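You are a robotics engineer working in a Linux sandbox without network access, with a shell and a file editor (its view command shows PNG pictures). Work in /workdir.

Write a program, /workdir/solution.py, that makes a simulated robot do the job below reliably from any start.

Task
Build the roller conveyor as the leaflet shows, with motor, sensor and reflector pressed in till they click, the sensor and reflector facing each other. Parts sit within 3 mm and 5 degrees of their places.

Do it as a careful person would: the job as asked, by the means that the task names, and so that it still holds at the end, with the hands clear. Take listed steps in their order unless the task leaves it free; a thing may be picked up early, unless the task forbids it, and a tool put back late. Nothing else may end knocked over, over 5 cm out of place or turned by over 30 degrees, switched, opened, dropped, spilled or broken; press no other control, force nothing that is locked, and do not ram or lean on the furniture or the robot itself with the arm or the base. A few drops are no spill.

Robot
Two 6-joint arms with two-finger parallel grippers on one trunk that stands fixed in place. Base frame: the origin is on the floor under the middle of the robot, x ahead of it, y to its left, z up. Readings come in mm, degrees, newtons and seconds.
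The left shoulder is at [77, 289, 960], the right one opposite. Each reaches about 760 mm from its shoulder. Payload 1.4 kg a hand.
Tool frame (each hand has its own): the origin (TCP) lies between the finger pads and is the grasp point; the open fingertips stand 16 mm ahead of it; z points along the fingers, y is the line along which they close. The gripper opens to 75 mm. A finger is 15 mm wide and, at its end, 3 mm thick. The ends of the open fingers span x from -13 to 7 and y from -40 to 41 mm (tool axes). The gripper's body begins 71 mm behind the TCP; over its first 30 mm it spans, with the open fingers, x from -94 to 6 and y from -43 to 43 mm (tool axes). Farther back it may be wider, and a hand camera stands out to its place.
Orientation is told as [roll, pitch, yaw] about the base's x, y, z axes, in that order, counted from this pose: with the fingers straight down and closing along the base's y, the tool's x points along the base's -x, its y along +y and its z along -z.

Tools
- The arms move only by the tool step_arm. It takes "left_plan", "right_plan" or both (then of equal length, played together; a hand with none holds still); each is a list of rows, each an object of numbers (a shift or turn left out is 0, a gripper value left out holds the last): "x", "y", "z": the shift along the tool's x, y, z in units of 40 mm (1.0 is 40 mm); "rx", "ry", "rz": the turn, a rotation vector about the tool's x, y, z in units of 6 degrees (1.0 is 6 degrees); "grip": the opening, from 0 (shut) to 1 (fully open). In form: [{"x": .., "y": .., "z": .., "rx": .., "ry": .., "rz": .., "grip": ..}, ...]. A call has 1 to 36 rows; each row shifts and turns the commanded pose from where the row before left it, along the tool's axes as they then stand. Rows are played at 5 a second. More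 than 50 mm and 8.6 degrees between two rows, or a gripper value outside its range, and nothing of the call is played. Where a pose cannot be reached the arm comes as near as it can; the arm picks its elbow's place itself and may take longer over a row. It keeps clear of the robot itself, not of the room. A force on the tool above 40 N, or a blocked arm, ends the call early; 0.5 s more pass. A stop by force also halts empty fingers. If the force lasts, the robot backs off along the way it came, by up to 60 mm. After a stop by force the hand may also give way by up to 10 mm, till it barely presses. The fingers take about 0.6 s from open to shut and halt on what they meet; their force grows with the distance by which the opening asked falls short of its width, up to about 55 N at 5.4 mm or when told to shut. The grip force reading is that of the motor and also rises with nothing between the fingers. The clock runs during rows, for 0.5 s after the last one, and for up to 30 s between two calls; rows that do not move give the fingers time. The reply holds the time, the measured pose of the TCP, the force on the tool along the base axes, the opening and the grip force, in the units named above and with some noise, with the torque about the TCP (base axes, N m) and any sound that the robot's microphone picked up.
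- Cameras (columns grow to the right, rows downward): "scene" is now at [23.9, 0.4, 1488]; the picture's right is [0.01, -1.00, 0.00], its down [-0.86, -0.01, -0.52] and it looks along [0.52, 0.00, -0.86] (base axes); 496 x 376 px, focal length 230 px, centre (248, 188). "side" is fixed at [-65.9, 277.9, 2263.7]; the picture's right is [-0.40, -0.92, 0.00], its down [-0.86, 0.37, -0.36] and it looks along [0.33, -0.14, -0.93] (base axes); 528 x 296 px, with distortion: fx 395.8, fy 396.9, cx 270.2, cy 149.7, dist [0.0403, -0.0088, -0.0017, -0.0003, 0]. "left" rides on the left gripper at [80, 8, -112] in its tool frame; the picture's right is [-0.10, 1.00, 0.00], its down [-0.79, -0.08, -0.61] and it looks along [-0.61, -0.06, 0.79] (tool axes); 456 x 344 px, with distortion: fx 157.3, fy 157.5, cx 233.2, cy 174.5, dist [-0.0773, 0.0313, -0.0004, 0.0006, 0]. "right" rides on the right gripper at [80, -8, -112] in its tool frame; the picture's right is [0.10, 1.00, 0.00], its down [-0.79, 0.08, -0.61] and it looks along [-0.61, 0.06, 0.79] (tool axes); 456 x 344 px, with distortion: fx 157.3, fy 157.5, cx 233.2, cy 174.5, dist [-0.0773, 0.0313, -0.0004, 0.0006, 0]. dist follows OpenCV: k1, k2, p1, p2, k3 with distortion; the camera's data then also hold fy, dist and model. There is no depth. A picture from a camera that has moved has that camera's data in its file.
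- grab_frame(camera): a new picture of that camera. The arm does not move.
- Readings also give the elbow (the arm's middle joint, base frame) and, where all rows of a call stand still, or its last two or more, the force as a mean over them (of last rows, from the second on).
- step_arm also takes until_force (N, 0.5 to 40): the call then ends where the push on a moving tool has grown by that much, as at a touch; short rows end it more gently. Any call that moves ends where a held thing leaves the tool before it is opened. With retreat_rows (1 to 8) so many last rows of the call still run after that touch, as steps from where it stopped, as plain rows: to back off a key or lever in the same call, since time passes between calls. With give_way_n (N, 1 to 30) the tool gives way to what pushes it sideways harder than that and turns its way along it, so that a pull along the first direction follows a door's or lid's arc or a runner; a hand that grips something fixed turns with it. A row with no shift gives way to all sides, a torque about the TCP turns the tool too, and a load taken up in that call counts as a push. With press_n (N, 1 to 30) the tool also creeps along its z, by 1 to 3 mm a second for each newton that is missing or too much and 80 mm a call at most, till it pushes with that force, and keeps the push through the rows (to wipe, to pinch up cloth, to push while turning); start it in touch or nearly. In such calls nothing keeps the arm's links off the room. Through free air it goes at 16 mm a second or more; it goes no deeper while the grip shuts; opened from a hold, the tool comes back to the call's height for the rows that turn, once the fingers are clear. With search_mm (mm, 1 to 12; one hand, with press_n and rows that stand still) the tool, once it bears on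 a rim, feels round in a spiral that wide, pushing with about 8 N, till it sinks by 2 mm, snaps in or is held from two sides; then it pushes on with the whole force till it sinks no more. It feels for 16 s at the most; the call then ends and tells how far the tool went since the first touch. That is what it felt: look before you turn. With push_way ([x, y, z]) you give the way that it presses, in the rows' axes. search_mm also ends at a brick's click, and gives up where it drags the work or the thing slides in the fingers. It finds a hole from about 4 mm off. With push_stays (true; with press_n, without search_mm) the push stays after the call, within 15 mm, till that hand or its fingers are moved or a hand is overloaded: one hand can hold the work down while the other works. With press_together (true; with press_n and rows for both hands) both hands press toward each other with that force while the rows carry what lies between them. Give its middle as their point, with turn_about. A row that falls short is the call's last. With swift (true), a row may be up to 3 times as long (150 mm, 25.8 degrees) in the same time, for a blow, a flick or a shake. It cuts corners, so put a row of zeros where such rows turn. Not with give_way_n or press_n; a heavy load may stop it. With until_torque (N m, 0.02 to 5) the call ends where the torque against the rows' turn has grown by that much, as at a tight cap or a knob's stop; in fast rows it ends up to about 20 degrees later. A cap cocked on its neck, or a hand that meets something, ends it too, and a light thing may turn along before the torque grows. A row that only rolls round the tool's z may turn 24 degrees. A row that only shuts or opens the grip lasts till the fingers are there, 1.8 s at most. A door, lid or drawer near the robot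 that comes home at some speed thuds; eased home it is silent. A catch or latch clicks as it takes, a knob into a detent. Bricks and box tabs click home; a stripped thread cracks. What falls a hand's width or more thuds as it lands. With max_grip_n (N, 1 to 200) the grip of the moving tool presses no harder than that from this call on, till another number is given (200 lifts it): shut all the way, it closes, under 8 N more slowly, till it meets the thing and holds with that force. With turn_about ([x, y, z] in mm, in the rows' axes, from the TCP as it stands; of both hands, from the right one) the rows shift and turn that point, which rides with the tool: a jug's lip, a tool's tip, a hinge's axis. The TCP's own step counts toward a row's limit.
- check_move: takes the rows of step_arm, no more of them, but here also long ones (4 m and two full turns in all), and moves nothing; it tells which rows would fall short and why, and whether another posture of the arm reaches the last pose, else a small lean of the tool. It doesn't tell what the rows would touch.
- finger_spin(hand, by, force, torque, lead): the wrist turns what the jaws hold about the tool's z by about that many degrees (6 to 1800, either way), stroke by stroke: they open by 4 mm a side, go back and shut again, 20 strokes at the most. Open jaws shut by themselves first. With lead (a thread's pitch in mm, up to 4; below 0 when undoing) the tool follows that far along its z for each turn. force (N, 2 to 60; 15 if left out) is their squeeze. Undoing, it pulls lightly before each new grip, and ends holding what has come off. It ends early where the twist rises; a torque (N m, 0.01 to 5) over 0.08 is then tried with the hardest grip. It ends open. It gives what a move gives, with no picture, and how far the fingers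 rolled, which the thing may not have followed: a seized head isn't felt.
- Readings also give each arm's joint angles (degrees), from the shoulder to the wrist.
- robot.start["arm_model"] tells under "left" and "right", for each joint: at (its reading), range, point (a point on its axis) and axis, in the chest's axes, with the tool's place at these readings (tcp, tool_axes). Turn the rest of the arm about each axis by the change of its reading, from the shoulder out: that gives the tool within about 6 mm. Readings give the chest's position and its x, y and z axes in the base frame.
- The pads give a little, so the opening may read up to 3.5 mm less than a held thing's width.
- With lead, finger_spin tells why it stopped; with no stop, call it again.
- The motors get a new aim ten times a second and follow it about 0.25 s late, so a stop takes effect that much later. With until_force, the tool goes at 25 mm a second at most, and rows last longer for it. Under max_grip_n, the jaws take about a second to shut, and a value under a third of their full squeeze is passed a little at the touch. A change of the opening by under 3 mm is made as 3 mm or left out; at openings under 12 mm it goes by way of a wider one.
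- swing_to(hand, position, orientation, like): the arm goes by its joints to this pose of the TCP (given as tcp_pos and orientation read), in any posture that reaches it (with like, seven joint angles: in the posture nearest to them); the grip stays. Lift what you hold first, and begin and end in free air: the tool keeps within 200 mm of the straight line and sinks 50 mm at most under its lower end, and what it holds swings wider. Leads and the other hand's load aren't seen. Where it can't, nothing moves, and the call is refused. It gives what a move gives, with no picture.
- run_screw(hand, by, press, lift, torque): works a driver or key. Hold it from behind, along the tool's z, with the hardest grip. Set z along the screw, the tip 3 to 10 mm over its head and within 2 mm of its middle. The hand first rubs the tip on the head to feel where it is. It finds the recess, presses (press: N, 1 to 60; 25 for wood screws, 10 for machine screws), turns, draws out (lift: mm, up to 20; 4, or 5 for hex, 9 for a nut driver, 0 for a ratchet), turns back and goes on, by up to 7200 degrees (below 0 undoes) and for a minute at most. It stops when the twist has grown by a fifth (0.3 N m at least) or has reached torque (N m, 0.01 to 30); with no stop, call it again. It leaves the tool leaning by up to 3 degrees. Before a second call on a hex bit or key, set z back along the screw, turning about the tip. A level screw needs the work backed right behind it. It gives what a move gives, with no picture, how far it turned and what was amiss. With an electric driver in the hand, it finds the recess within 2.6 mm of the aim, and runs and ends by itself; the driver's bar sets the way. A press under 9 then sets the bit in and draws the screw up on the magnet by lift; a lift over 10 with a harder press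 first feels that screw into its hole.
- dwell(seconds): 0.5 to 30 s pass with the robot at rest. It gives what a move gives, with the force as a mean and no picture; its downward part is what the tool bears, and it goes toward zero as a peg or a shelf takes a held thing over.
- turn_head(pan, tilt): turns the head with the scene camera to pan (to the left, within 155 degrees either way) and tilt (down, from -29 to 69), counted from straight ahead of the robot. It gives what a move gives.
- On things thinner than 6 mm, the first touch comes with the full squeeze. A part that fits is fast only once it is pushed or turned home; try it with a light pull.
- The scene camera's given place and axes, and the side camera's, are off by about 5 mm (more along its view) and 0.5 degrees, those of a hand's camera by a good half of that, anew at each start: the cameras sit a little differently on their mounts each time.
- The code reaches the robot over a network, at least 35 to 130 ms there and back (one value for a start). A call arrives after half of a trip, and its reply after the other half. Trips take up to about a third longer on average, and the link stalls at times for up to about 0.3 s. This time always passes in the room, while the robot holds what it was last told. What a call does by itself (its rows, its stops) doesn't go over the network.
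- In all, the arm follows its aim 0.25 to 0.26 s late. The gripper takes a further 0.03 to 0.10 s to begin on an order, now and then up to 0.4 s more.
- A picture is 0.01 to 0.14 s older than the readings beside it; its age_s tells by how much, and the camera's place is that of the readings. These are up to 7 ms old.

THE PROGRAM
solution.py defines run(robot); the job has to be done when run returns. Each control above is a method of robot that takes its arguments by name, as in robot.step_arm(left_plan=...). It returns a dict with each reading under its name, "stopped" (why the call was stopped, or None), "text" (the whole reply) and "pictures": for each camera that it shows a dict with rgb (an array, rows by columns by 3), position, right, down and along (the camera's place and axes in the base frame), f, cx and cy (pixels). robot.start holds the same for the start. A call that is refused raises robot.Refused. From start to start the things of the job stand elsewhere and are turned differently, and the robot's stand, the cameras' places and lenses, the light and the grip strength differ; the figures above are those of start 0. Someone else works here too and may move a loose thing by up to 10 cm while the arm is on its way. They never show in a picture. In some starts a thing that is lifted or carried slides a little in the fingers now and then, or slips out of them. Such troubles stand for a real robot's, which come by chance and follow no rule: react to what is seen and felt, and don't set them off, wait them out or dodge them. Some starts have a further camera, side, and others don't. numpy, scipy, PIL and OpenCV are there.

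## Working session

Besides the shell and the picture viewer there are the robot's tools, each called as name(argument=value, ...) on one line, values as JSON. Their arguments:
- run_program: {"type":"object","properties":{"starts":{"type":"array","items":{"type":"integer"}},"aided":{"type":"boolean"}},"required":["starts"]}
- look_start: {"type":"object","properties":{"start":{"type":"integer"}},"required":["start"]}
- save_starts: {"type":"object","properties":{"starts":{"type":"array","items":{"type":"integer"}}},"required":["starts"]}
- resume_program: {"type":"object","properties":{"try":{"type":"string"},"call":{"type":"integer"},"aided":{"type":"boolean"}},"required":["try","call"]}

Start 0 reads:
time_s: 0.0
left_tcp_pos: [314.4, 106.5, 984.5]
left_orientation: [-0.9, 0.0, -0.7]
left_force: [-0.3, 0.0, 0.5]
left_torque: [-0.03, 0.03, -0.03]
left_grip_width: 75.0
left_gripper_force: 0.0
left_joint angles: [32.7, 18.1, 0.0, 82.5, 79.0, 89.3, 32.1]
left_elbow: [146.0, 244.9, 1210.9]
right_tcp_pos: [287.3, -562.2, 957.0]
right_orientation: [-0.9, -0.1, -0.6]
right_force: [-0.5, 0.3, -0.5]
right_torque: [-0.02, 0.02, -0.02]
right_grip_width: 75.0
right_gripper_force: 0.0
right_joint angles: [-43.8, 22.9, 0.0, 82.2, 74.2, 90.6, -43.2]
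right_elbow: [149.0, -385.1, 1202.9]
chest position: [0.0, 0.1, 960.2]
chest axes: [[1.0, -0.0004, 0.0], [0.0004, 1.0, 0.0], [0.0, 0.0, 1.0]]
head pan, tilt: [0.4, 58.8]
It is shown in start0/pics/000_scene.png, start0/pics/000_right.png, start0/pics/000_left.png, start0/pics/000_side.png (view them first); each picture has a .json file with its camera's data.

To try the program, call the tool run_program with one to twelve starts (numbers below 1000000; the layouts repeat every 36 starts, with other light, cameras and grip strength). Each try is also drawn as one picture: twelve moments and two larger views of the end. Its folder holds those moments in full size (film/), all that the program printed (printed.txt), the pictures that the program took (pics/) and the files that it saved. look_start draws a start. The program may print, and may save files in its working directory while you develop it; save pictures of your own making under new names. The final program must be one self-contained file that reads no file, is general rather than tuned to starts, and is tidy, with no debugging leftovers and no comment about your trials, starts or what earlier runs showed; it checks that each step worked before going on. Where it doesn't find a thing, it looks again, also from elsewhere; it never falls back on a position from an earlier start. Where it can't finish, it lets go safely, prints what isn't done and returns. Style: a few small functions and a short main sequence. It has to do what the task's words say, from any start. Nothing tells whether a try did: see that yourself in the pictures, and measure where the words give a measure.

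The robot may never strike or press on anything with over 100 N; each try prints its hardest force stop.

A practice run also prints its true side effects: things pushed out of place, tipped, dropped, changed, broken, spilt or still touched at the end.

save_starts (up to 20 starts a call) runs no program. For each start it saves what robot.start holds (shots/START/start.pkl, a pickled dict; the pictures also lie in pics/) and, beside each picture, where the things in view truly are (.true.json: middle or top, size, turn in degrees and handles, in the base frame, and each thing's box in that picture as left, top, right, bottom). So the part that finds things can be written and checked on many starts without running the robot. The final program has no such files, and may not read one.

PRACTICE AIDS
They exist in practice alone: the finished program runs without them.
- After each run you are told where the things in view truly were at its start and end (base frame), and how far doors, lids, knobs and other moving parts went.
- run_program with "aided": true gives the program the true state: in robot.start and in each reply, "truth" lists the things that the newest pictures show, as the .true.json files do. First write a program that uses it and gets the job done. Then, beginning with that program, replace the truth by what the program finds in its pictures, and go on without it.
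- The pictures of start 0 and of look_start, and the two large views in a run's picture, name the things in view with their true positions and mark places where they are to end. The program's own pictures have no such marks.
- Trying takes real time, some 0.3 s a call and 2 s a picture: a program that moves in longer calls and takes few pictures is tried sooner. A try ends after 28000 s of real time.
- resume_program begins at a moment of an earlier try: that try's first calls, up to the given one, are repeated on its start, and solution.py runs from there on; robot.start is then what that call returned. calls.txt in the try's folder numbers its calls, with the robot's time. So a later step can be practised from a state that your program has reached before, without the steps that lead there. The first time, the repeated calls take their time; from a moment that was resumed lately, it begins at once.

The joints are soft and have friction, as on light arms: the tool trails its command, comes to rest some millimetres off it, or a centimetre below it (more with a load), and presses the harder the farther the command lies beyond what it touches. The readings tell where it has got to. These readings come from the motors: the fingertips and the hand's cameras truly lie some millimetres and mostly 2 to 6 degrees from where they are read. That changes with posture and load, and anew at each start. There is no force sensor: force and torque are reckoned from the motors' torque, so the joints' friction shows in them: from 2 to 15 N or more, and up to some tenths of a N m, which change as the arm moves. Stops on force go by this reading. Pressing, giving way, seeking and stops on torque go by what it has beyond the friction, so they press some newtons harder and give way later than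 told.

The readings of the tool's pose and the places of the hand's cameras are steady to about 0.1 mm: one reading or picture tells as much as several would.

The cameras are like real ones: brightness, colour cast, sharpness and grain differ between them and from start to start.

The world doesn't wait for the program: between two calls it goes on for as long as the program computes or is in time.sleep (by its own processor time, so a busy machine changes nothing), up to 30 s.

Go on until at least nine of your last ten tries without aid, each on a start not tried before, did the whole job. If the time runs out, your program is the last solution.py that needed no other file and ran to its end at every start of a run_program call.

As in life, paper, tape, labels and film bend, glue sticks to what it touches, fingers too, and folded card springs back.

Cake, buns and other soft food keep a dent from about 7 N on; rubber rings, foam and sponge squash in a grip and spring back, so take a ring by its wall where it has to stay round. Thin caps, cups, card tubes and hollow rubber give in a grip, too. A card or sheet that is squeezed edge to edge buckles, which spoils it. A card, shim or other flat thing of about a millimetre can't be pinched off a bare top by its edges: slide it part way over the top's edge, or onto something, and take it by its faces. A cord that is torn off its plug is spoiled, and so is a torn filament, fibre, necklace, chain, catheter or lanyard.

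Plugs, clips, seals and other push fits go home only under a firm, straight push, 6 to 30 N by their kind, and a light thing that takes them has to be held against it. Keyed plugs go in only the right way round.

```bash
cd /workdir; ls -laR . | head -60; cat start0/pics/*.json | head -200; nproc; free -g; python3 -V
```

```text
.:
total 16
drwxr-xr-x  4 agent agent 4096 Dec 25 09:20 .
drwxr-xr-x 22 root  root  4096 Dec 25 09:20 ..
drwxr-xr-x  2 agent agent 4096 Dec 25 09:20 pics
drwxr-xr-x  3 agent agent 4096 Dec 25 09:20 start0

./pics:
total 8
drwxr-xr-x 2 agent agent 4096 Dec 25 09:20 .
drwxr-xr-x 4 agent agent 4096 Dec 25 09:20 ..

./start0:
total 12
drwxr-xr-x 3 agent agent 4096 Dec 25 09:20 .
drwxr-xr-x 4 agent agent 4096 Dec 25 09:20 ..
drwxr-xr-x 2 agent agent 4096 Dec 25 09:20 pics

./start0/pics:
total 980
drwxr-xr-x 2 agent agent   4096 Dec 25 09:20 .
drwxr-xr-x 3 agent agent   4096 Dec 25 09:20 ..
-rw-r--r-- 1 agent agent    275 Jan  1  1970 000_left.json
-rw-r--r-- 1 agent agent 252097 Jan  1  1970 000_left.png
-rw-r--r-- 1 agent agent    271 Jan  1  1970 000_right.json
-rw-r--r-- 1 agent agent 250988 Jan  1  1970 000_right.png
-rw-r--r-- 1 agent agent    186 Jan  1  1970 000_scene.json
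-rw-r--r-- 1 agent agent 249614 Jan  1  1970 000_scene.png
-rw-r--r-- 1 agent agent    277 Jan  1  1970 000_side.json
-rw-r--r-- 1 agent agent 220856 Jan  1  1970 000_side.png
{"position": [234.5, 116.5, 1095.0], "right": [0.1091, 0.9939, -0.0167], "down": [0.7866, -0.0761, 0.6128], "along": [0.6077, -0.08, -0.7901], "f": 157.3, "cx": 233.2, "cy": 174.5, "fy": 157.5, "dist": [-0.0773, 0.0313, -0.0004, 0.0006, 0], "model": "radial", "age_s": 0.016}{"position": [207.0, -566.7, 1068.3], "right": [-0.0876, 0.996, -0.0171], "down": [0.7876, 0.0797, 0.6111], "along": [0.61, 0.04, -0.7914], "f": 157.3, "cx": 233.2, "cy": 174.5, "fy": 157.5, "dist": [-0.0773, 0.0313, -0.0004, 0.0006, 0], "model": "radial", "age_s": 0.03}{"position": [23.9, 0.4, 1488.0], "right": [0.0059, -1.0, 0.0], "down": [-0.8554, -0.005, -0.518], "along": [0.518, 0.003, -0.8554], "f": 230.1, "cx": 248.0, "cy": 188.0, "age_s": 0.028}{"position": [-65.9, 277.9, 2263.7], "right": [-0.3995, -0.9167, 0.0], "down": [-0.8556, 0.3728, -0.3592], "along": [0.3293, -0.1435, -0.9333], "f": 395.8, "cx": 270.2, "cy": 149.7, "fy": 396.9, "dist": [0.0403, -0.0088, -0.0017, -0.0003, 0], "model": "radial", "age_s": 0.029}2
               total        used        free      shared  buff/cache   available
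Mem:               3           0           3           0           0           3
Swap:              0           0           0
Python 3.13.15
```

View /workdir/start0/pics/000_scene.png

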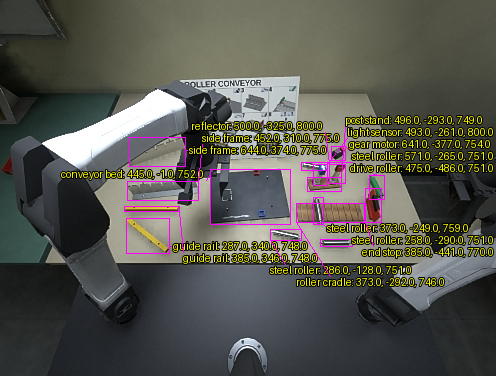

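View /workdir/start0/pics/000_right.png

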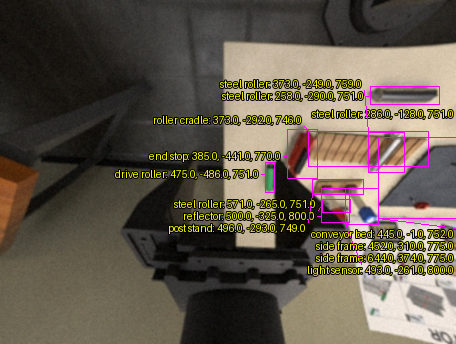

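View /workdir/start0/pics/000_left.png

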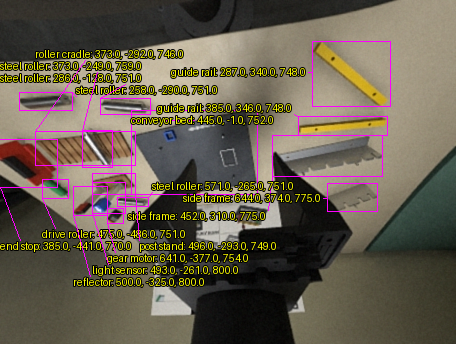

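View /workdir/start0/pics/000_side.png

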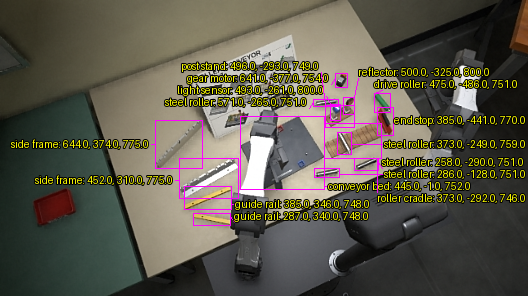

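save_starts(starts=[0,1,2,3,4,5,6,7,8,9,10,11,12,13,14,15,16,17,18,19])

```text
shots/0: start.pkl, pics/000_scene.true.json, pics/000_right.true.json, pics/000_left.true.json, pics/000_side.true.json
shots/1: start.pkl, pics/000_scene.true.json, pics/000_right.true.json, pics/000_left.true.json, pics/000_side.true.json
shots/2: start.pkl, pics/000_scene.true.json, pics/000_right.true.json, pics/000_left.true.json, pics/000_side.true.json
shots/3: start.pkl, pics/000_scene.true.json, pics/000_right.true.json, pics/000_left.true.json, pics/000_side.true.json
shots/4: start.pkl, pics/000_scene.true.json, pics/000_right.true.json, pics/000_left.true.json, pics/000_side.true.json
shots/5: start.pkl, pics/000_scene.true.json, pics/000_right.true.json, pics/000_left.true.json, pics/000_side.true.json
shots/6: start.pkl, pics/000_scene.true.json, pics/000_right.true.json, pics/000_left.true.json, pics/000_side.true.json
shots/7: start.pkl, pics/000_scene.true.json, pics/000_right.true.json, pics/000_left.true.json, pics/000_side.true.json
shots/8: start.pkl, pics/000_scene.true.json, pics/000_right.true.json, pics/000_left.true.json, pics/000_side.true.json
shots/9: start.pkl, pics/000_scene.true.json, pics/000_right.true.json, pics/000_left.true.json, pics/000_side.true.json
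shots/10: start.pkl, pics/000_scene.true.json, pics/000_right.true.json, pics/000_left.true.json, pics/000_side.true.json
shots/11: start.pkl, pics/000_scene.true.json, pics/000_right.true.json, pics/000_left.true.json, pics/000_side.true.json
shots/12: start.pkl, pics/000_scene.true.json, pics/000_right.true.json, pics/000_left.true.json, pics/000_side.true.json
shots/13: start.pkl, pics/000_scene.true.json, pics/000_right.true.json, pics/000_left.true.json, pics/000_side.true.json
shots/14: start.pkl, pics/000_scene.true.json, pics/000_right.true.json, pics/000_left.true.json, pics/000_side.true.json
shots/15: start.pkl, pics/000_scene.true.json, pics/000_right.true.json, pics/000_left.true.json, pics/000_side.true.json
shots/16: start.pkl, pics/000_scene.true.json, pics/000_right.true.json, pics/000_left.true.json, pics/000_side.true.json
shots/17: start.pkl, pics/000_scene.true.json, pics/000_right.true.json, pics/000_left.true.json, pics/000_side.true.json
shots/18: start.pkl, pics/000_scene.true.json, pics/000_right.true.json, pics/000_left.true.json, pics/000_side.true.json
shots/19: start.pkl, pics/000_scene.true.json, pics/000_right.true.json, pics/000_left.true.json, pics/000_side.true.json
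```

look_start(start=1)

```text
time_s: 0.0
left_tcp_pos: [259.4, 86.8, 1007.1]
left_orientation: [-0.3, -0.5, -0.7]
left_force: [-1.0, -0.2, 0.0]
left_torque: [-0.01, 0.0, 0.0]
left_grip_width: 75.0
left_gripper_force: 0.0
left_joint angles: [41.3, 11.1, 0.0, 86.1, 82.2, 90.1, 40.6]
left_elbow: [113.1, 252.9, 1219.1]
right_tcp_pos: [339.1, -200.9, 957.5]
right_orientation: [0.6, -0.1, 0.1]
right_force: [0.3, 0.1, 0.6]
right_torque: [0.03, 0.04, 0.01]
right_grip_width: 75.0
right_gripper_force: 0.0
right_joint angles: [16.8, 14.4, 0.0, 93.5, 71.9, 89.5, 16.7]
right_elbow: [142.0, -275.1, 1216.0]
chest position: [-0.1, -0.0, 960.1]
chest axes: [[1.0, -0.0004, 0.0], [0.0004, 1.0, 0.0], [0.0, 0.0, 1.0]]
head pan, tilt: [2.7, 64.5]
pictures: runs/002_start1/pics/000_scene.png, runs/002_start1/pics/000_right.png, runs/002_start1/pics/000_left.png, runs/002_start1/pics/000_side.png
```

```bash
cd /workdir; ls shots/0 shots/0/pics; cat shots/0/pics/000_scene.true.json; python3 -c "
import pickle
d=pickle.load(open('shots/0/start.pkl','rb'))
for k,v in d.items():
    if k=='pictures':
        for c,p in v.items(): print(c,{a:(b if a!='rgb' else b.shape) for a,b in p.items()})
    else: print(k,':',v)
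"; pip list 2>/dev/null
```

```text
shots/0:
pics
start.pkl

shots/0/pics:
000_left.json
000_left.png
000_left.true.json
000_right.json
000_right.png
000_right.true.json
000_scene.json
000_scene.png
000_scene.true.json
000_side.json
000_side.png
000_side.true.json
{"time_s": 0.0, "things": [{"name": "conveyor bed", "centre": [445.0, -1.0, 752.0], "size": [280.0, 210.0, 24.0], "yaw": -85.0, "tilt": 0, "foot_top_z": [740.0, 764.0], "box": [210, 169, 290, 224]}, {"name": "side frame", "centre": [452.0, 310.0, 775.0], "size": [240.0, 29.0, 70.0], "yaw": -82.0, "tilt": 0, "foot_top_z": [740.0, 810.0], "box": [127, 181, 198, 200]}, {"name": "guide rail", "centre": [287.0, 340.0, 748.0], "size": [190.0, 14.0, 16.0], "yaw": 55.0, "tilt": 0, "foot_top_z": [740.0, 756.0], "box": [126, 218, 169, 253]}, {"name": "side frame", "centre": [644.0, 374.0, 775.0], "size": [240.0, 29.0, 70.0], "yaw": 116.0, "tilt": 0, "foot_top_z": [740.0, 810.0], "box": [129, 137, 185, 166]}, {"name": "guide rail", "centre": [385.0, 346.0, 748.0], "size": [190.0, 14.0, 16.0], "yaw": -90.0, "tilt": 0, "foot_top_z": [740.0, 756.0], "box": [124, 206, 179, 211]}, {"name": "drive roller", "centre": [475.0, -486.0, 751.0], "size": [22.0, 104.0, 22.0], "yaw": 98.0, "tilt": 0, "foot_top_z": [740.0, 762.0], "box": [369, 175, 384, 199]}, {"name": "steel roller", "centre": [258.0, -290.0, 751.0], "size": [22.0, 104.0, 22.0], "yaw": -180.0, "tilt": 0, "foot_top_z": [740.0, 762.0], "box": [320, 239, 352, 246]}, {"name": "steel roller", "centre": [286.0, -128.0, 751.0], "size": [22.0, 104.0, 22.0], "yaw": 167.0, "tilt": 0, "foot_top_z": [740.0, 762.0], "box": [270, 229, 301, 240]}, {"name": "steel roller", "centre": [373.0, -249.0, 759.0], "size": [22.0, 104.0, 22.0], "yaw": -90.0, "tilt": 6, "foot_top_z": [747.0, 771.0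], "box": [313, 197, 323, 224]}, {"name": "steel roller", "centre": [571.0, -265.0, 751.0], "size": [22.0, 104.0, 22.0], "yaw": 166.0, "tilt": 0, "foot_top_z": [740.0, 762.0], "box": [301, 162, 327, 170]}, {"name": "end stop", "centre": [385.0, -441.0, 770.0], "size": [14.0, 112.0, 60.0], "yaw": -96.0, "tilt": 0, "foot_top_z": [740.0, 800.0], "box": [365, 188, 381, 222]}, {"name": "gear motor", "centre": [641.0, -377.0, 754.0], "size": [28.0, 56.0, 34.0], "yaw": -37.0, "tilt": 90, "foot_top_z": [740.0, 768.0], "box": [331, 146, 345, 160]}, {"name": "light sensor", "centre": [493.0, -261.0, 800.0], "size": [24.0, 28.0, 104.0], "yaw": -83.0, "tilt": 0, "foot_top_z": [748.0, 852.0], "box": [313, 164, 327, 185]}, {"name": "reflector", "centre": [500.0, -325.0, 800.0], "size": [28.0, 24.0, 104.0], "yaw": -83.0, "tilt": 0, "foot_top_z": [748.0, 852.0], "box": [329, 164, 345, 183]}, {"name": "roller cradle", "centre": [373.0, -292.0, 746.0], "size": [230.0, 70.0, 12.0], "yaw": -90.0, "tilt": 0, "foot_top_z": [740.0, 752.0], "box": [296, 203, 364, 222]}, {"name": "post stand", "centre": [496.0, -293.0, 749.0], "size": [120.0, 50.0, 18.0], "yaw": -83.0, "tilt": 0, "foot_top_z": [740.0, 758.0], "box": [307, 177, 341, 191]}]}stopped : None
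text : time_s: 0.0
left_tcp_pos: [314.4, 106.5, 984.5]
left_orientation: [-0.9, 0.0, -0.7]
left_force: [-0.3, 0.0, 0.5]
left_torque: [-0.03, 0.03, -0.03]
left_grip_width: 75.0
left_gripper_force: 0.0
left_joint angles: [32.7, 18.1, 0.0, 82.5, 79.0, 89.3, 32.1]
left_elbow: [146.0, 244.9, 1210.9]
right_tcp_pos: [287.3, -562.2, 957.0]
right_orientation: [-0.9, -0.1, -0.6]
right_force: [-0.5, 0.3, -0.5]
right_torque: [-0.02, 0.02, -0.02]
right_grip_width: 75.0
right_gripper_force: 0.0
right_joint angles: [-43.8, 22.9, 0.0, 82.2, 74.2, 90.6, -43.2]
right_elbow: [149.0, -385.1, 1202.9]
chest position: [0.0, 0.1, 960.2]
chest axes: [[1.0, -0.0004, 0.0], [0.0004, 1.0, 0.0], [0.0, 0.0, 1.0]]
head pan, tilt: [0.4, 58.8]
time_s : 0.0
left_tcp_pos : [314.4, 106.5, 984.5]
left_orientation : [-0.9, 0.0, -0.7]
left_force : [-0.3, 0.0, 0.5]
left_torque : [-0.03, 0.03, -0.03]
left_grip_width : 75.0
left_gripper_force : 0.0
left_joint angles : [32.7, 18.1, 0.0, 82.5, 79.0, 89.3, 32.1]
left_elbow : [146.0, 244.9, 1210.9]
right_tcp_pos : [287.3, -562.2, 957.0]
right_orientation : [-0.9, -0.1, -0.6]
right_force : [-0.5, 0.3, -0.5]
right_torque : [-0.02, 0.02, -0.02]
right_grip_width : 75.0
right_gripper_force : 0.0
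right_joint angles : [-43.8, 22.9, 0.0, 82.2, 74.2, 90.6, -43.2]
right_elbow : [149.0, -385.1, 1202.9]
chest position : [0.0, 0.1, 960.2]
chest axes : [[1.0, -0.0004, 0.0], [0.0004, 1.0, 0.0], [0.0, 0.0, 1.0]]
head pan, tilt : [0.4, 58.8]
scene {'position': array([2.390e+01, 4.000e-01, 1.488e+03]), 'right': array([ 0.0059, -1.    ,  0.    ]), 'down': array([-0.8554, -0.005 , -0.518 ]), 'along': array([ 0.518 ,  0.003 , -0.8554]), 'f': 230.1, 'cx': 248.0, 'cy': 188.0, 'age_s': 0.028, 'rgb': (376, 496, 3)}
right {'position': array([ 207. , -566.7, 1068.3]), 'right': array([-0.0876,  0.996 , -0.0171]), 'down': array([0.7876, 0.0797, 0.6111]), 'along': array([ 0.61  ,  0.04  , -0.7914]), 'f': 157.3, 'cx': 233.2, 'cy': 174.5, 'fy': 157.5, 'dist': array([-0.0773,  0.0313, -0.0004,  0.0006,  0.    ]), 'model': 'radial', 'age_s': 0.03, 'rgb': (344, 456, 3)}
left {'position': array([ 234.5,  116.5, 1095. ]), 'right': array([ 0.1091,  0.9939, -0.0167]), 'down': array([ 0.7866, -0.0761,  0.6128]), 'along': array([ 0.6077, -0.08  , -0.7901]), 'f': 157.3, 'cx': 233.2, 'cy': 174.5, 'fy': 157.5, 'dist': array([-0.0773,  0.0313, -0.0004,  0.0006,  0.    ]), 'model': 'radial', 'age_s': 0.016, 'rgb': (344, 456, 3)}
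side {'position': array([ -65.9,  277.9, 2263.7]), 'right': array([-0.3995, -0.9167,  0.    ]), 'down': array([-0.8556,  0.3728, -0.3592]), 'along': array([ 0.3293, -0.1435, -0.9333]), 'f': 395.8, 'cx': 270.2, 'cy': 149.7, 'fy': 396.9, 'dist': array([ 0.0403, -0.0088, -0.0017, -0.0003,  0.    ]), 'model': 'radial', 'age_s': 0.029, 'rgb': (296, 528, 3)}
arm_model : {'left': {'at': [32.7, 18.11, 0.0, 82.5, 78.96, 89.26, 32.05], 'range': [[-148.0, 173.0], [-88.0, 118.0], [0.0, 0.0], [2.0, 175.0], [-88.0, 88.0], [2.0, 178.0], [-118.0, 118.0]], 'point': [[60.0, 300.0, -40.9], [76.8, 289.2, 0.0], [76.8, 289.2, 0.0], [145.9, 244.8, 250.9], [357.8, 108.8, 264.8], [391.6, 87.2, 191.1], [358.3, 108.0, 155.5]], 'axis': [[0.0, 0.0, -1.0], [0.5402, 0.8415, 0.0], [0.0, 0.0, 0.0], [0.5402, 0.8415, 0.0], [0.5402, 0.8415, 0.0], [0.8415, -0.5402, 0.0075], [0.0007, 0.0149, 0.9999]], 'slides': [False, False, False, False, False, False, False], 'tcp': [314.2, 106.5, 24.5], 'tool_axes': [[-0.9999, 0.0113, 0.0005], [0.0113, 0.9998, -0.0149], [-0.0007, -0.0149, -0.9999]]}, 'right': {'at': [-43.77, 22.92, 0.0, 82.2, 74.24, 90.59, -43.23], 'range': [[-148.0, 173.0], [-88.0, 118.0], [0.0, 0.0], [2.0, 175.0], [-88.0, 88.0], [2.0, 178.0], [-118.0, 118.0]], 'point': [[60.0, -300.0, -40.9], [74.5, -313.8, 0.0], [74.5, -313.8, 0.0], [148.7, -384.9, 243.2], [330.8, -559.4, 237.2], [359.9, -587.3, 163.7], [331.4, -560.5, 127.9]], 'axis': [[0.0, 0.0, 1.0], [0.6917, 0.7222, 0.0], [0.0, 0.0, 0.0], [0.6917, 0.7222, 0.0], [0.6917, 0.7222, 0.0], [-0.7221, 0.6917, -0.0113], [0.0011, -0.0153, -0.9999]], 'slides': [False, False, False, False, False, False, False], 'tcp': [287.6, -562.1, -3.1], 'tool_axes': [[-1.0, 0.0095, -0.0012], [0.0095, 0.9998, -0.0153], [0.0011, -0.0153, -0.9999]]}}
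```

View /workdir/runs/002_start1/pics/000_scene.png

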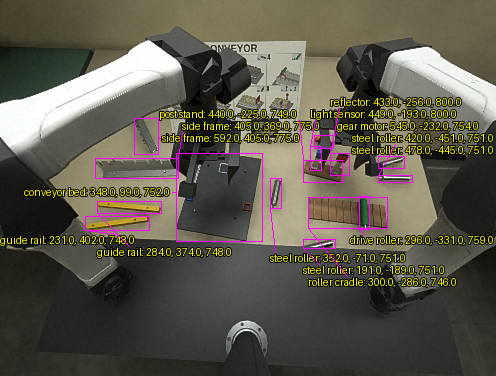

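```bash
cd /workdir; mkdir -p dev view; cat > dev/up.py <<'E'
import sys
from PIL import Image
def up(src,dst,s=3,box=None):
    im=Image.open(src).convert('RGB')
    if box: im=im.crop(box)
    im.resize((int(im.width*s),int(im.height*s)),Image.BICUBIC).save(dst)
if __name__=='__main__':
    up(sys.argv[1],sys.argv[2],float(sys.argv[3]),tuple(map(int,sys.argv[4:8])) or None)
E
python3 dev/up.py shots/0/pics/000_scene.png view/a.png 5 110 60 400 270
python3 - <<'E'
import json,glob
for s in range(20):
    T={}
    for c in ['scene','side','left','right']:
        for t in json.load(open(f'shots/{s}/pics/000_{c}.true.json'))['things']:
            T[(t['name'],tuple(t['centre']))]=t
    print('---',s,len(T))
    for k,t in sorted(T.items()): print('  ',t['name'],t['centre'],t['size'],t['yaw'],t['tilt'],{a:b for a,b in t.items() if a not in('name','centre','size','yaw','tilt','box','foot_top_z')})
    if s>=5: break
E
```

```text
--- 0 16
   conveyor bed [445.0, -1.0, 752.0] [280.0, 210.0, 24.0] -85.0 0 {}
   drive roller [475.0, -486.0, 751.0] [22.0, 104.0, 22.0] 98.0 0 {}
   end stop [385.0, -441.0, 770.0] [14.0, 112.0, 60.0] -96.0 0 {}
   gear motor [641.0, -377.0, 754.0] [28.0, 56.0, 34.0] -37.0 90 {}
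   guide rail [287.0, 340.0, 748.0] [190.0, 14.0, 16.0] 55.0 0 {}
   guide rail [385.0, 346.0, 748.0] [190.0, 14.0, 16.0] -90.0 0 {}
   light sensor [493.0, -261.0, 800.0] [24.0, 28.0, 104.0] -83.0 0 {}
   post stand [496.0, -293.0, 749.0] [120.0, 50.0, 18.0] -83.0 0 {}
   reflector [500.0, -325.0, 800.0] [28.0, 24.0, 104.0] -83.0 0 {}
   roller cradle [373.0, -292.0, 746.0] [230.0, 70.0, 12.0] -90.0 0 {}
   side frame [452.0, 310.0, 775.0] [240.0, 29.0, 70.0] -82.0 0 {}
   side frame [644.0, 374.0, 775.0] [240.0, 29.0, 70.0] 116.0 0 {}
   steel roller [258.0, -290.0, 751.0] [22.0, 104.0, 22.0] -180.0 0 {}
   steel roller [286.0, -128.0, 751.0] [22.0, 104.0, 22.0] 167.0 0 {}
   steel roller [373.0, -249.0, 759.0] [22.0, 104.0, 22.0] -90.0 6 {}
   steel roller [571.0, -265.0, 751.0] [22.0, 104.0, 22.0] 166.0 0 {}
--- 1 16
   conveyor bed [348.0, 99.0, 752.0] [280.0, 210.0, 24.0] 172.0 0 {}
   drive roller [296.0, -331.0, 759.0] [22.0, 104.0, 22.0] -95.0 6 {}
   end stop [597.0, -336.0, 770.0] [14.0, 112.0, 60.0] -125.0 0 {}
   gear motor [545.0, -232.0, 754.0] [28.0, 56.0, 34.0] 54.0 90 {}
   guide rail [231.0, 402.0, 748.0] [190.0, 14.0, 16.0] -79.0 0 {}
   guide rail [284.0, 374.0, 748.0] [190.0, 14.0, 16.0] -93.0 0 {}
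   light sensor [449.0, -193.0, 800.0] [24.0, 28.0, 104.0] -104.0 0 {}
   post stand [440.0, -225.0, 749.0] [120.0, 50.0, 18.0] -104.0 0 {}
   reflector [433.0, -256.0, 800.0] [28.0, 24.0, 104.0] -104.0 0 {}
   roller cradle [300.0, -286.0, 746.0] [230.0, 70.0, 12.0] -95.0 0 {}
   side frame [405.0, 369.0, 775.0] [240.0, 29.0, 70.0] -85.0 0 {}
   side frame [592.0, 405.0, 775.0] [240.0, 29.0, 70.0] 31.0 0 {}
   steel roller [191.0, -189.0, 751.0] [22.0, 104.0, 22.0] 16.0 0 {}
   steel roller [352.0, -71.0, 751.0] [22.0, 104.0, 22.0] -100.0 0 {}
   steel roller [420.0, -451.0, 751.0] [22.0, 104.0, 22.0] -179.0 0 {}
   steel roller [478.0, -445.0, 751.0] [22.0, 104.0, 22.0] -160.0 0 {}
--- 2 16
   conveyor bed [425.0, 52.0, 752.0] [280.0, 210.0, 24.0] -99.0 0 {}
   drive roller [356.0, -333.0, 759.0] [22.0, 104.0, 22.0] -100.0 6 {}
   end stop [527.0, -410.0, 770.0] [14.0, 112.0, 60.0] -93.0 0 {}
   gear motor [517.0, -178.0, 754.0] [28.0, 56.0, 34.0] 115.0 90 {}
   guide rail [257.0, 179.0, 748.0] [190.0, 14.0, 16.0] 81.0 0 {}
   guide rail [366.0, 363.0, 748.0] [190.0, 14.0, 16.0] -74.0 0 {}
   light sensor [507.0, -267.0, 800.0] [24.0, 28.0, 104.0] -92.0 0 {}
   post stand [505.0, -299.0, 749.0] [120.0, 50.0, 18.0] -92.0 0 {}
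   reflector [504.0, -332.0, 800.0] [28.0, 24.0, 104.0] -92.0 0 {}
   roller cradle [364.0, -289.0, 746.0] [230.0, 70.0, 12.0] -100.0 0 {}
   side frame [446.0, 394.0, 775.0] [240.0, 29.0, 70.0] -93.0 0 {}
   side frame [603.0, 424.0, 775.0] [240.0, 29.0, 70.0] -131.0 0 {}
   steel roller [248.0, -112.0, 751.0] [22.0, 104.0, 22.0] 176.0 0 {}
   steel roller [349.0, -377.0, 759.0] [22.0, 104.0, 22.0] -100.0 6 {}
   steel roller [464.0, -518.0, 751.0] [22.0, 104.0, 22.0] 53.0 0 {}
   steel roller [696.0, -230.0, 751.0] [22.0, 104.0, 22.0] 82.0 0 {}
--- 3 16
   conveyor bed [438.0, 58.0, 752.0] [280.0, 210.0, 24.0] -89.0 0 {}
   drive roller [378.0, -270.0, 759.0] [22.0, 104.0, 22.0] -88.0 6 {}
   end stop [623.0, -333.0, 770.0] [14.0, 112.0, 60.0] -68.0 0 {}
   gear motor [282.0, -24.0, 754.0] [28.0, 56.0, 34.0] -11.0 90 {}
   guide rail [294.0, 328.0, 748.0] [190.0, 14.0, 16.0] -66.0 0 {}
   guide rail [464.0, 234.0, 748.0] [190.0, 14.0, 16.0] 3.0 0 {}
   light sensor [526.0, -222.0, 800.0] [24.0, 28.0, 104.0] -95.0 0 {}
   post stand [522.0, -255.0, 749.0] [120.0, 50.0, 18.0] -95.0 0 {}
   reflector [519.0, -287.0, 800.0] [28.0, 24.0, 104.0] -95.0 0 {}
   roller cradle [377.0, -224.0, 746.0] [230.0, 70.0, 12.0] -88.0 0 {}
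   side frame [426.0, 386.0, 775.0] [240.0, 29.0, 70.0] -93.0 0 {}
   side frame [695.0, 440.0, 775.0] [240.0, 29.0, 70.0] 142.0 0 {}
   steel roller [266.0, 169.0, 751.0] [22.0, 104.0, 22.0] -140.0 0 {}
   steel roller [276.0, -167.0, 751.0] [22.0, 104.0, 22.0] 162.0 0 {}
   steel roller [335.0, -402.0, 751.0] [22.0, 104.0, 22.0] -70.0 0 {}
   steel roller [530.0, -447.0, 751.0] [22.0, 104.0, 22.0] -131.0 0 {}
--- 4 16
   conveyor bed [512.0, 184.0, 752.0] [280.0, 210.0, 24.0] -95.0 0 {}
   drive roller [514.0, -340.0, 751.0] [22.0, 104.0, 22.0] 40.0 0 {}
   end stop [562.0, -250.0, 770.0] [14.0, 112.0, 60.0] -104.0 0 {}
   gear motor [573.0, -26.0, 754.0] [28.0, 56.0, 34.0] 61.0 90 {}
   guide rail [334.0, 362.0, 748.0] [190.0, 14.0, 16.0] -79.0 0 {}
   guide rail [533.0, 515.0, 748.0] [190.0, 14.0, 16.0] -96.0 0 {}
   light sensor [560.0, -109.0, 800.0] [24.0, 28.0, 104.0] -83.0 0 {}
   post stand [563.0, -142.0, 749.0] [120.0, 50.0, 18.0] -83.0 0 {}
   reflector [567.0, -174.0, 800.0] [28.0, 24.0, 104.0] -83.0 0 {}
   roller cradle [415.0, -145.0, 746.0] [230.0, 70.0, 12.0] -90.0 0 {}
   side frame [479.0, 522.0, 775.0] [240.0, 29.0, 70.0] -91.0 0 {}
   side frame [609.0, 537.0, 775.0] [240.0, 29.0, 70.0] -93.0 0 {}
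   steel roller [306.0, -76.0, 751.0] [22.0, 104.0, 22.0] -135.0 0 {}
   steel roller [415.0, -234.0, 759.0] [22.0, 104.0, 22.0] -90.0 6 {}
   steel roller [415.0, -146.0, 759.0] [22.0, 104.0, 22.0] -90.0 6 {}
   steel roller [415.0, -58.0, 759.0] [22.0, 104.0, 22.0] -90.0 6 {}
--- 5 16
   conveyor bed [372.0, 32.0, 752.0] [280.0, 210.0, 24.0] 168.0 0 {}
   drive roller [527.0, -507.0, 751.0] [22.0, 104.0, 22.0] -10.0 0 {}
   end stop [571.0, -407.0, 770.0] [14.0, 112.0, 60.0] -81.0 0 {}
   gear motor [648.0, -335.0, 754.0] [28.0, 56.0, 34.0] -173.0 90 {}
   guide rail [275.0, 311.0, 748.0] [190.0, 14.0, 16.0] 76.0 0 {}
   guide rail [355.0, 397.0, 748.0] [190.0, 14.0, 16.0] 78.0 0 {}
   light sensor [510.0, -271.0, 800.0] [24.0, 28.0, 104.0] -101.0 0 {}
   post stand [503.0, -303.0, 749.0] [120.0, 50.0, 18.0] -101.0 0 {}
   reflector [496.0, -335.0, 800.0] [28.0, 24.0, 104.0] -101.0 0 {}
   roller cradle [355.0, -280.0, 746.0] [230.0, 70.0, 12.0] -89.0 0 {}
   side frame [441.0, 319.0, 775.0] [240.0, 29.0, 70.0] -88.0 0 {}
   side frame [590.0, 417.0, 775.0] [240.0, 29.0, 70.0] 67.0 0 {}
   steel roller [250.0, -277.0, 751.0] [22.0, 104.0, 22.0] 168.0 0 {}
   steel roller [316.0, -452.0, 751.0] [22.0, 104.0, 22.0] 119.0 0 {}
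   steel roller [355.0, -237.0, 759.0] [22.0, 104.0, 22.0] -89.0 6 {}
   steel roller [497.0, -176.0, 751.0] [22.0, 104.0, 22.0] -54.0 0 {}
```

View /workdir/view/a.png

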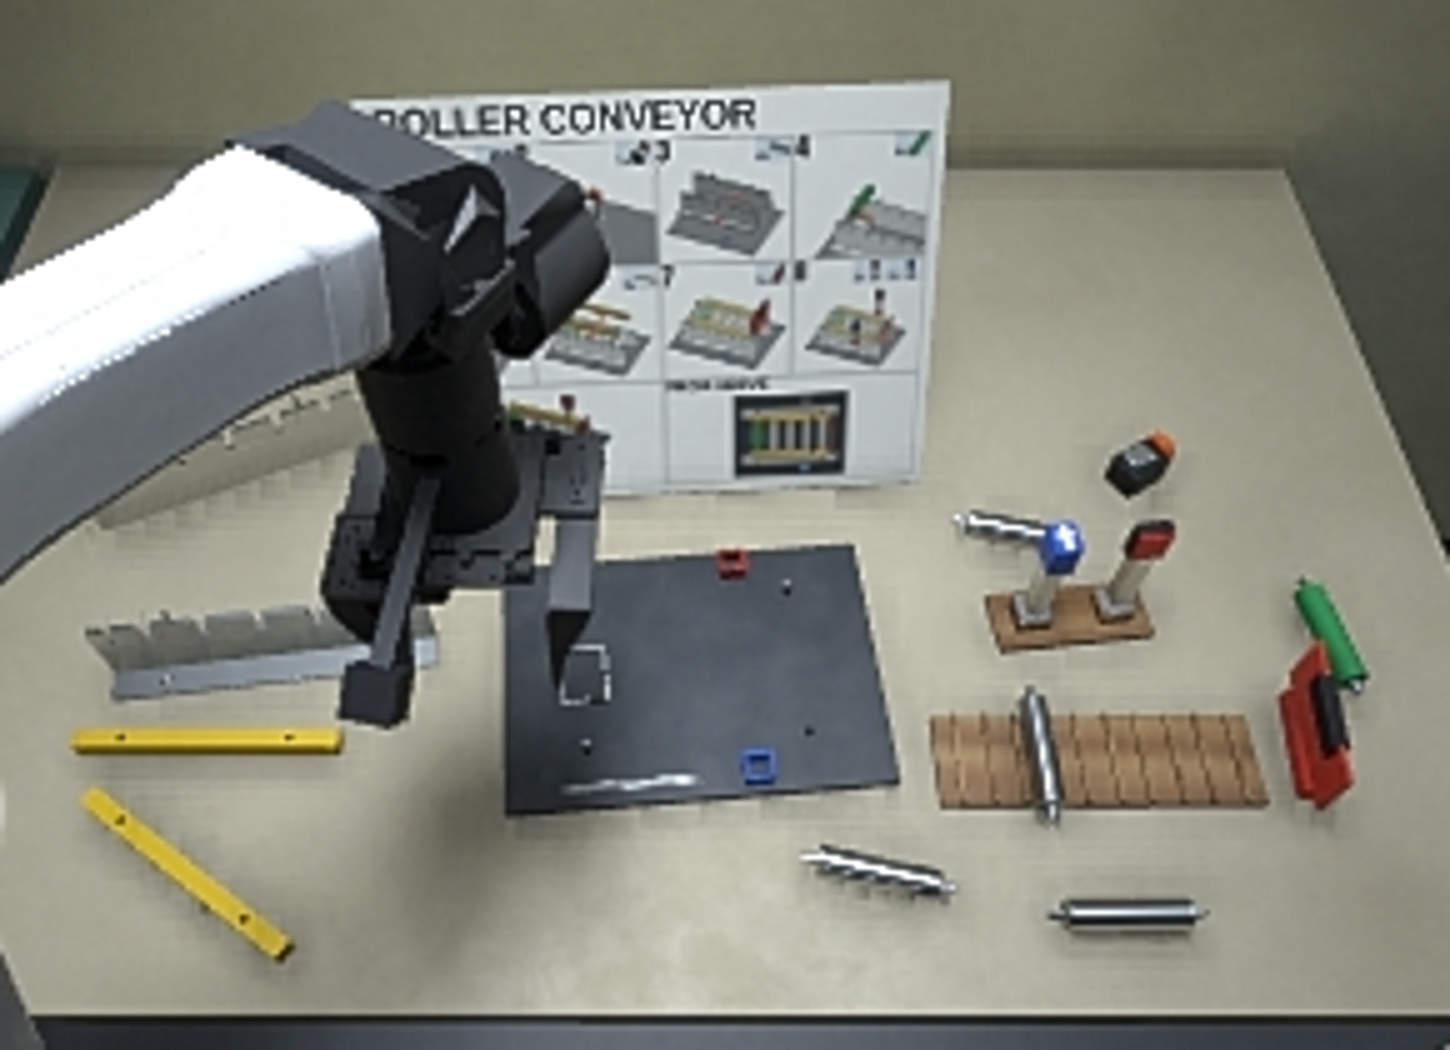

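save_starts(starts=[20,21,22,23,24,25,26,27,28,29,30,31,32,33,34,35,36,37,38,39])

```text
shots/20: start.pkl, pics/000_scene.true.json, pics/000_right.true.json, pics/000_left.true.json, pics/000_side.true.json
shots/21: start.pkl, pics/000_scene.true.json, pics/000_right.true.json, pics/000_left.true.json, pics/000_side.true.json
shots/22: start.pkl, pics/000_scene.true.json, pics/000_right.true.json, pics/000_left.true.json, pics/000_side.true.json
shots/23: start.pkl, pics/000_scene.true.json, pics/000_right.true.json, pics/000_left.true.json, pics/000_side.true.json
shots/24: start.pkl, pics/000_scene.true.json, pics/000_right.true.json, pics/000_left.true.json, pics/000_side.true.json
shots/25: start.pkl, pics/000_scene.true.json, pics/000_right.true.json, pics/000_left.true.json, pics/000_side.true.json
shots/26: start.pkl, pics/000_scene.true.json, pics/000_right.true.json, pics/000_left.true.json, pics/000_side.true.json
shots/27: start.pkl, pics/000_scene.true.json, pics/000_right.true.json, pics/000_left.true.json, pics/000_side.true.json
shots/28: start.pkl, pics/000_scene.true.json, pics/000_right.true.json, pics/000_left.true.json, pics/000_side.true.json
shots/29: start.pkl, pics/000_scene.true.json, pics/000_right.true.json, pics/000_left.true.json, pics/000_side.true.json
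shots/30: start.pkl, pics/000_scene.true.json, pics/000_right.true.json, pics/000_left.true.json, pics/000_side.true.json
shots/31: start.pkl, pics/000_scene.true.json, pics/000_right.true.json, pics/000_left.true.json, pics/000_side.true.json
shots/32: start.pkl, pics/000_scene.true.json, pics/000_right.true.json, pics/000_left.true.json, pics/000_side.true.json
shots/33: start.pkl, pics/000_scene.true.json, pics/000_right.true.json, pics/000_left.true.json, pics/000_side.true.json
shots/34: start.pkl, pics/000_scene.true.json, pics/000_right.true.json, pics/000_left.true.json, pics/000_side.true.json
shots/35: start.pkl, pics/000_scene.true.json, pics/000_right.true.json, pics/000_left.true.json, pics/000_side.true.json
shots/36: start.pkl, pics/000_scene.true.json, pics/000_right.true.json, pics/000_left.true.json, pics/000_side.true.json
shots/37: start.pkl, pics/000_scene.true.json, pics/000_right.true.json, pics/000_left.true.json, pics/000_side.true.json
shots/38: start.pkl, pics/000_scene.true.json, pics/000_right.true.json, pics/000_left.true.json, pics/000_side.true.json
shots/39: start.pkl, pics/000_scene.true.json, pics/000_right.true.json, pics/000_left.true.json, pics/000_side.true.json
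```

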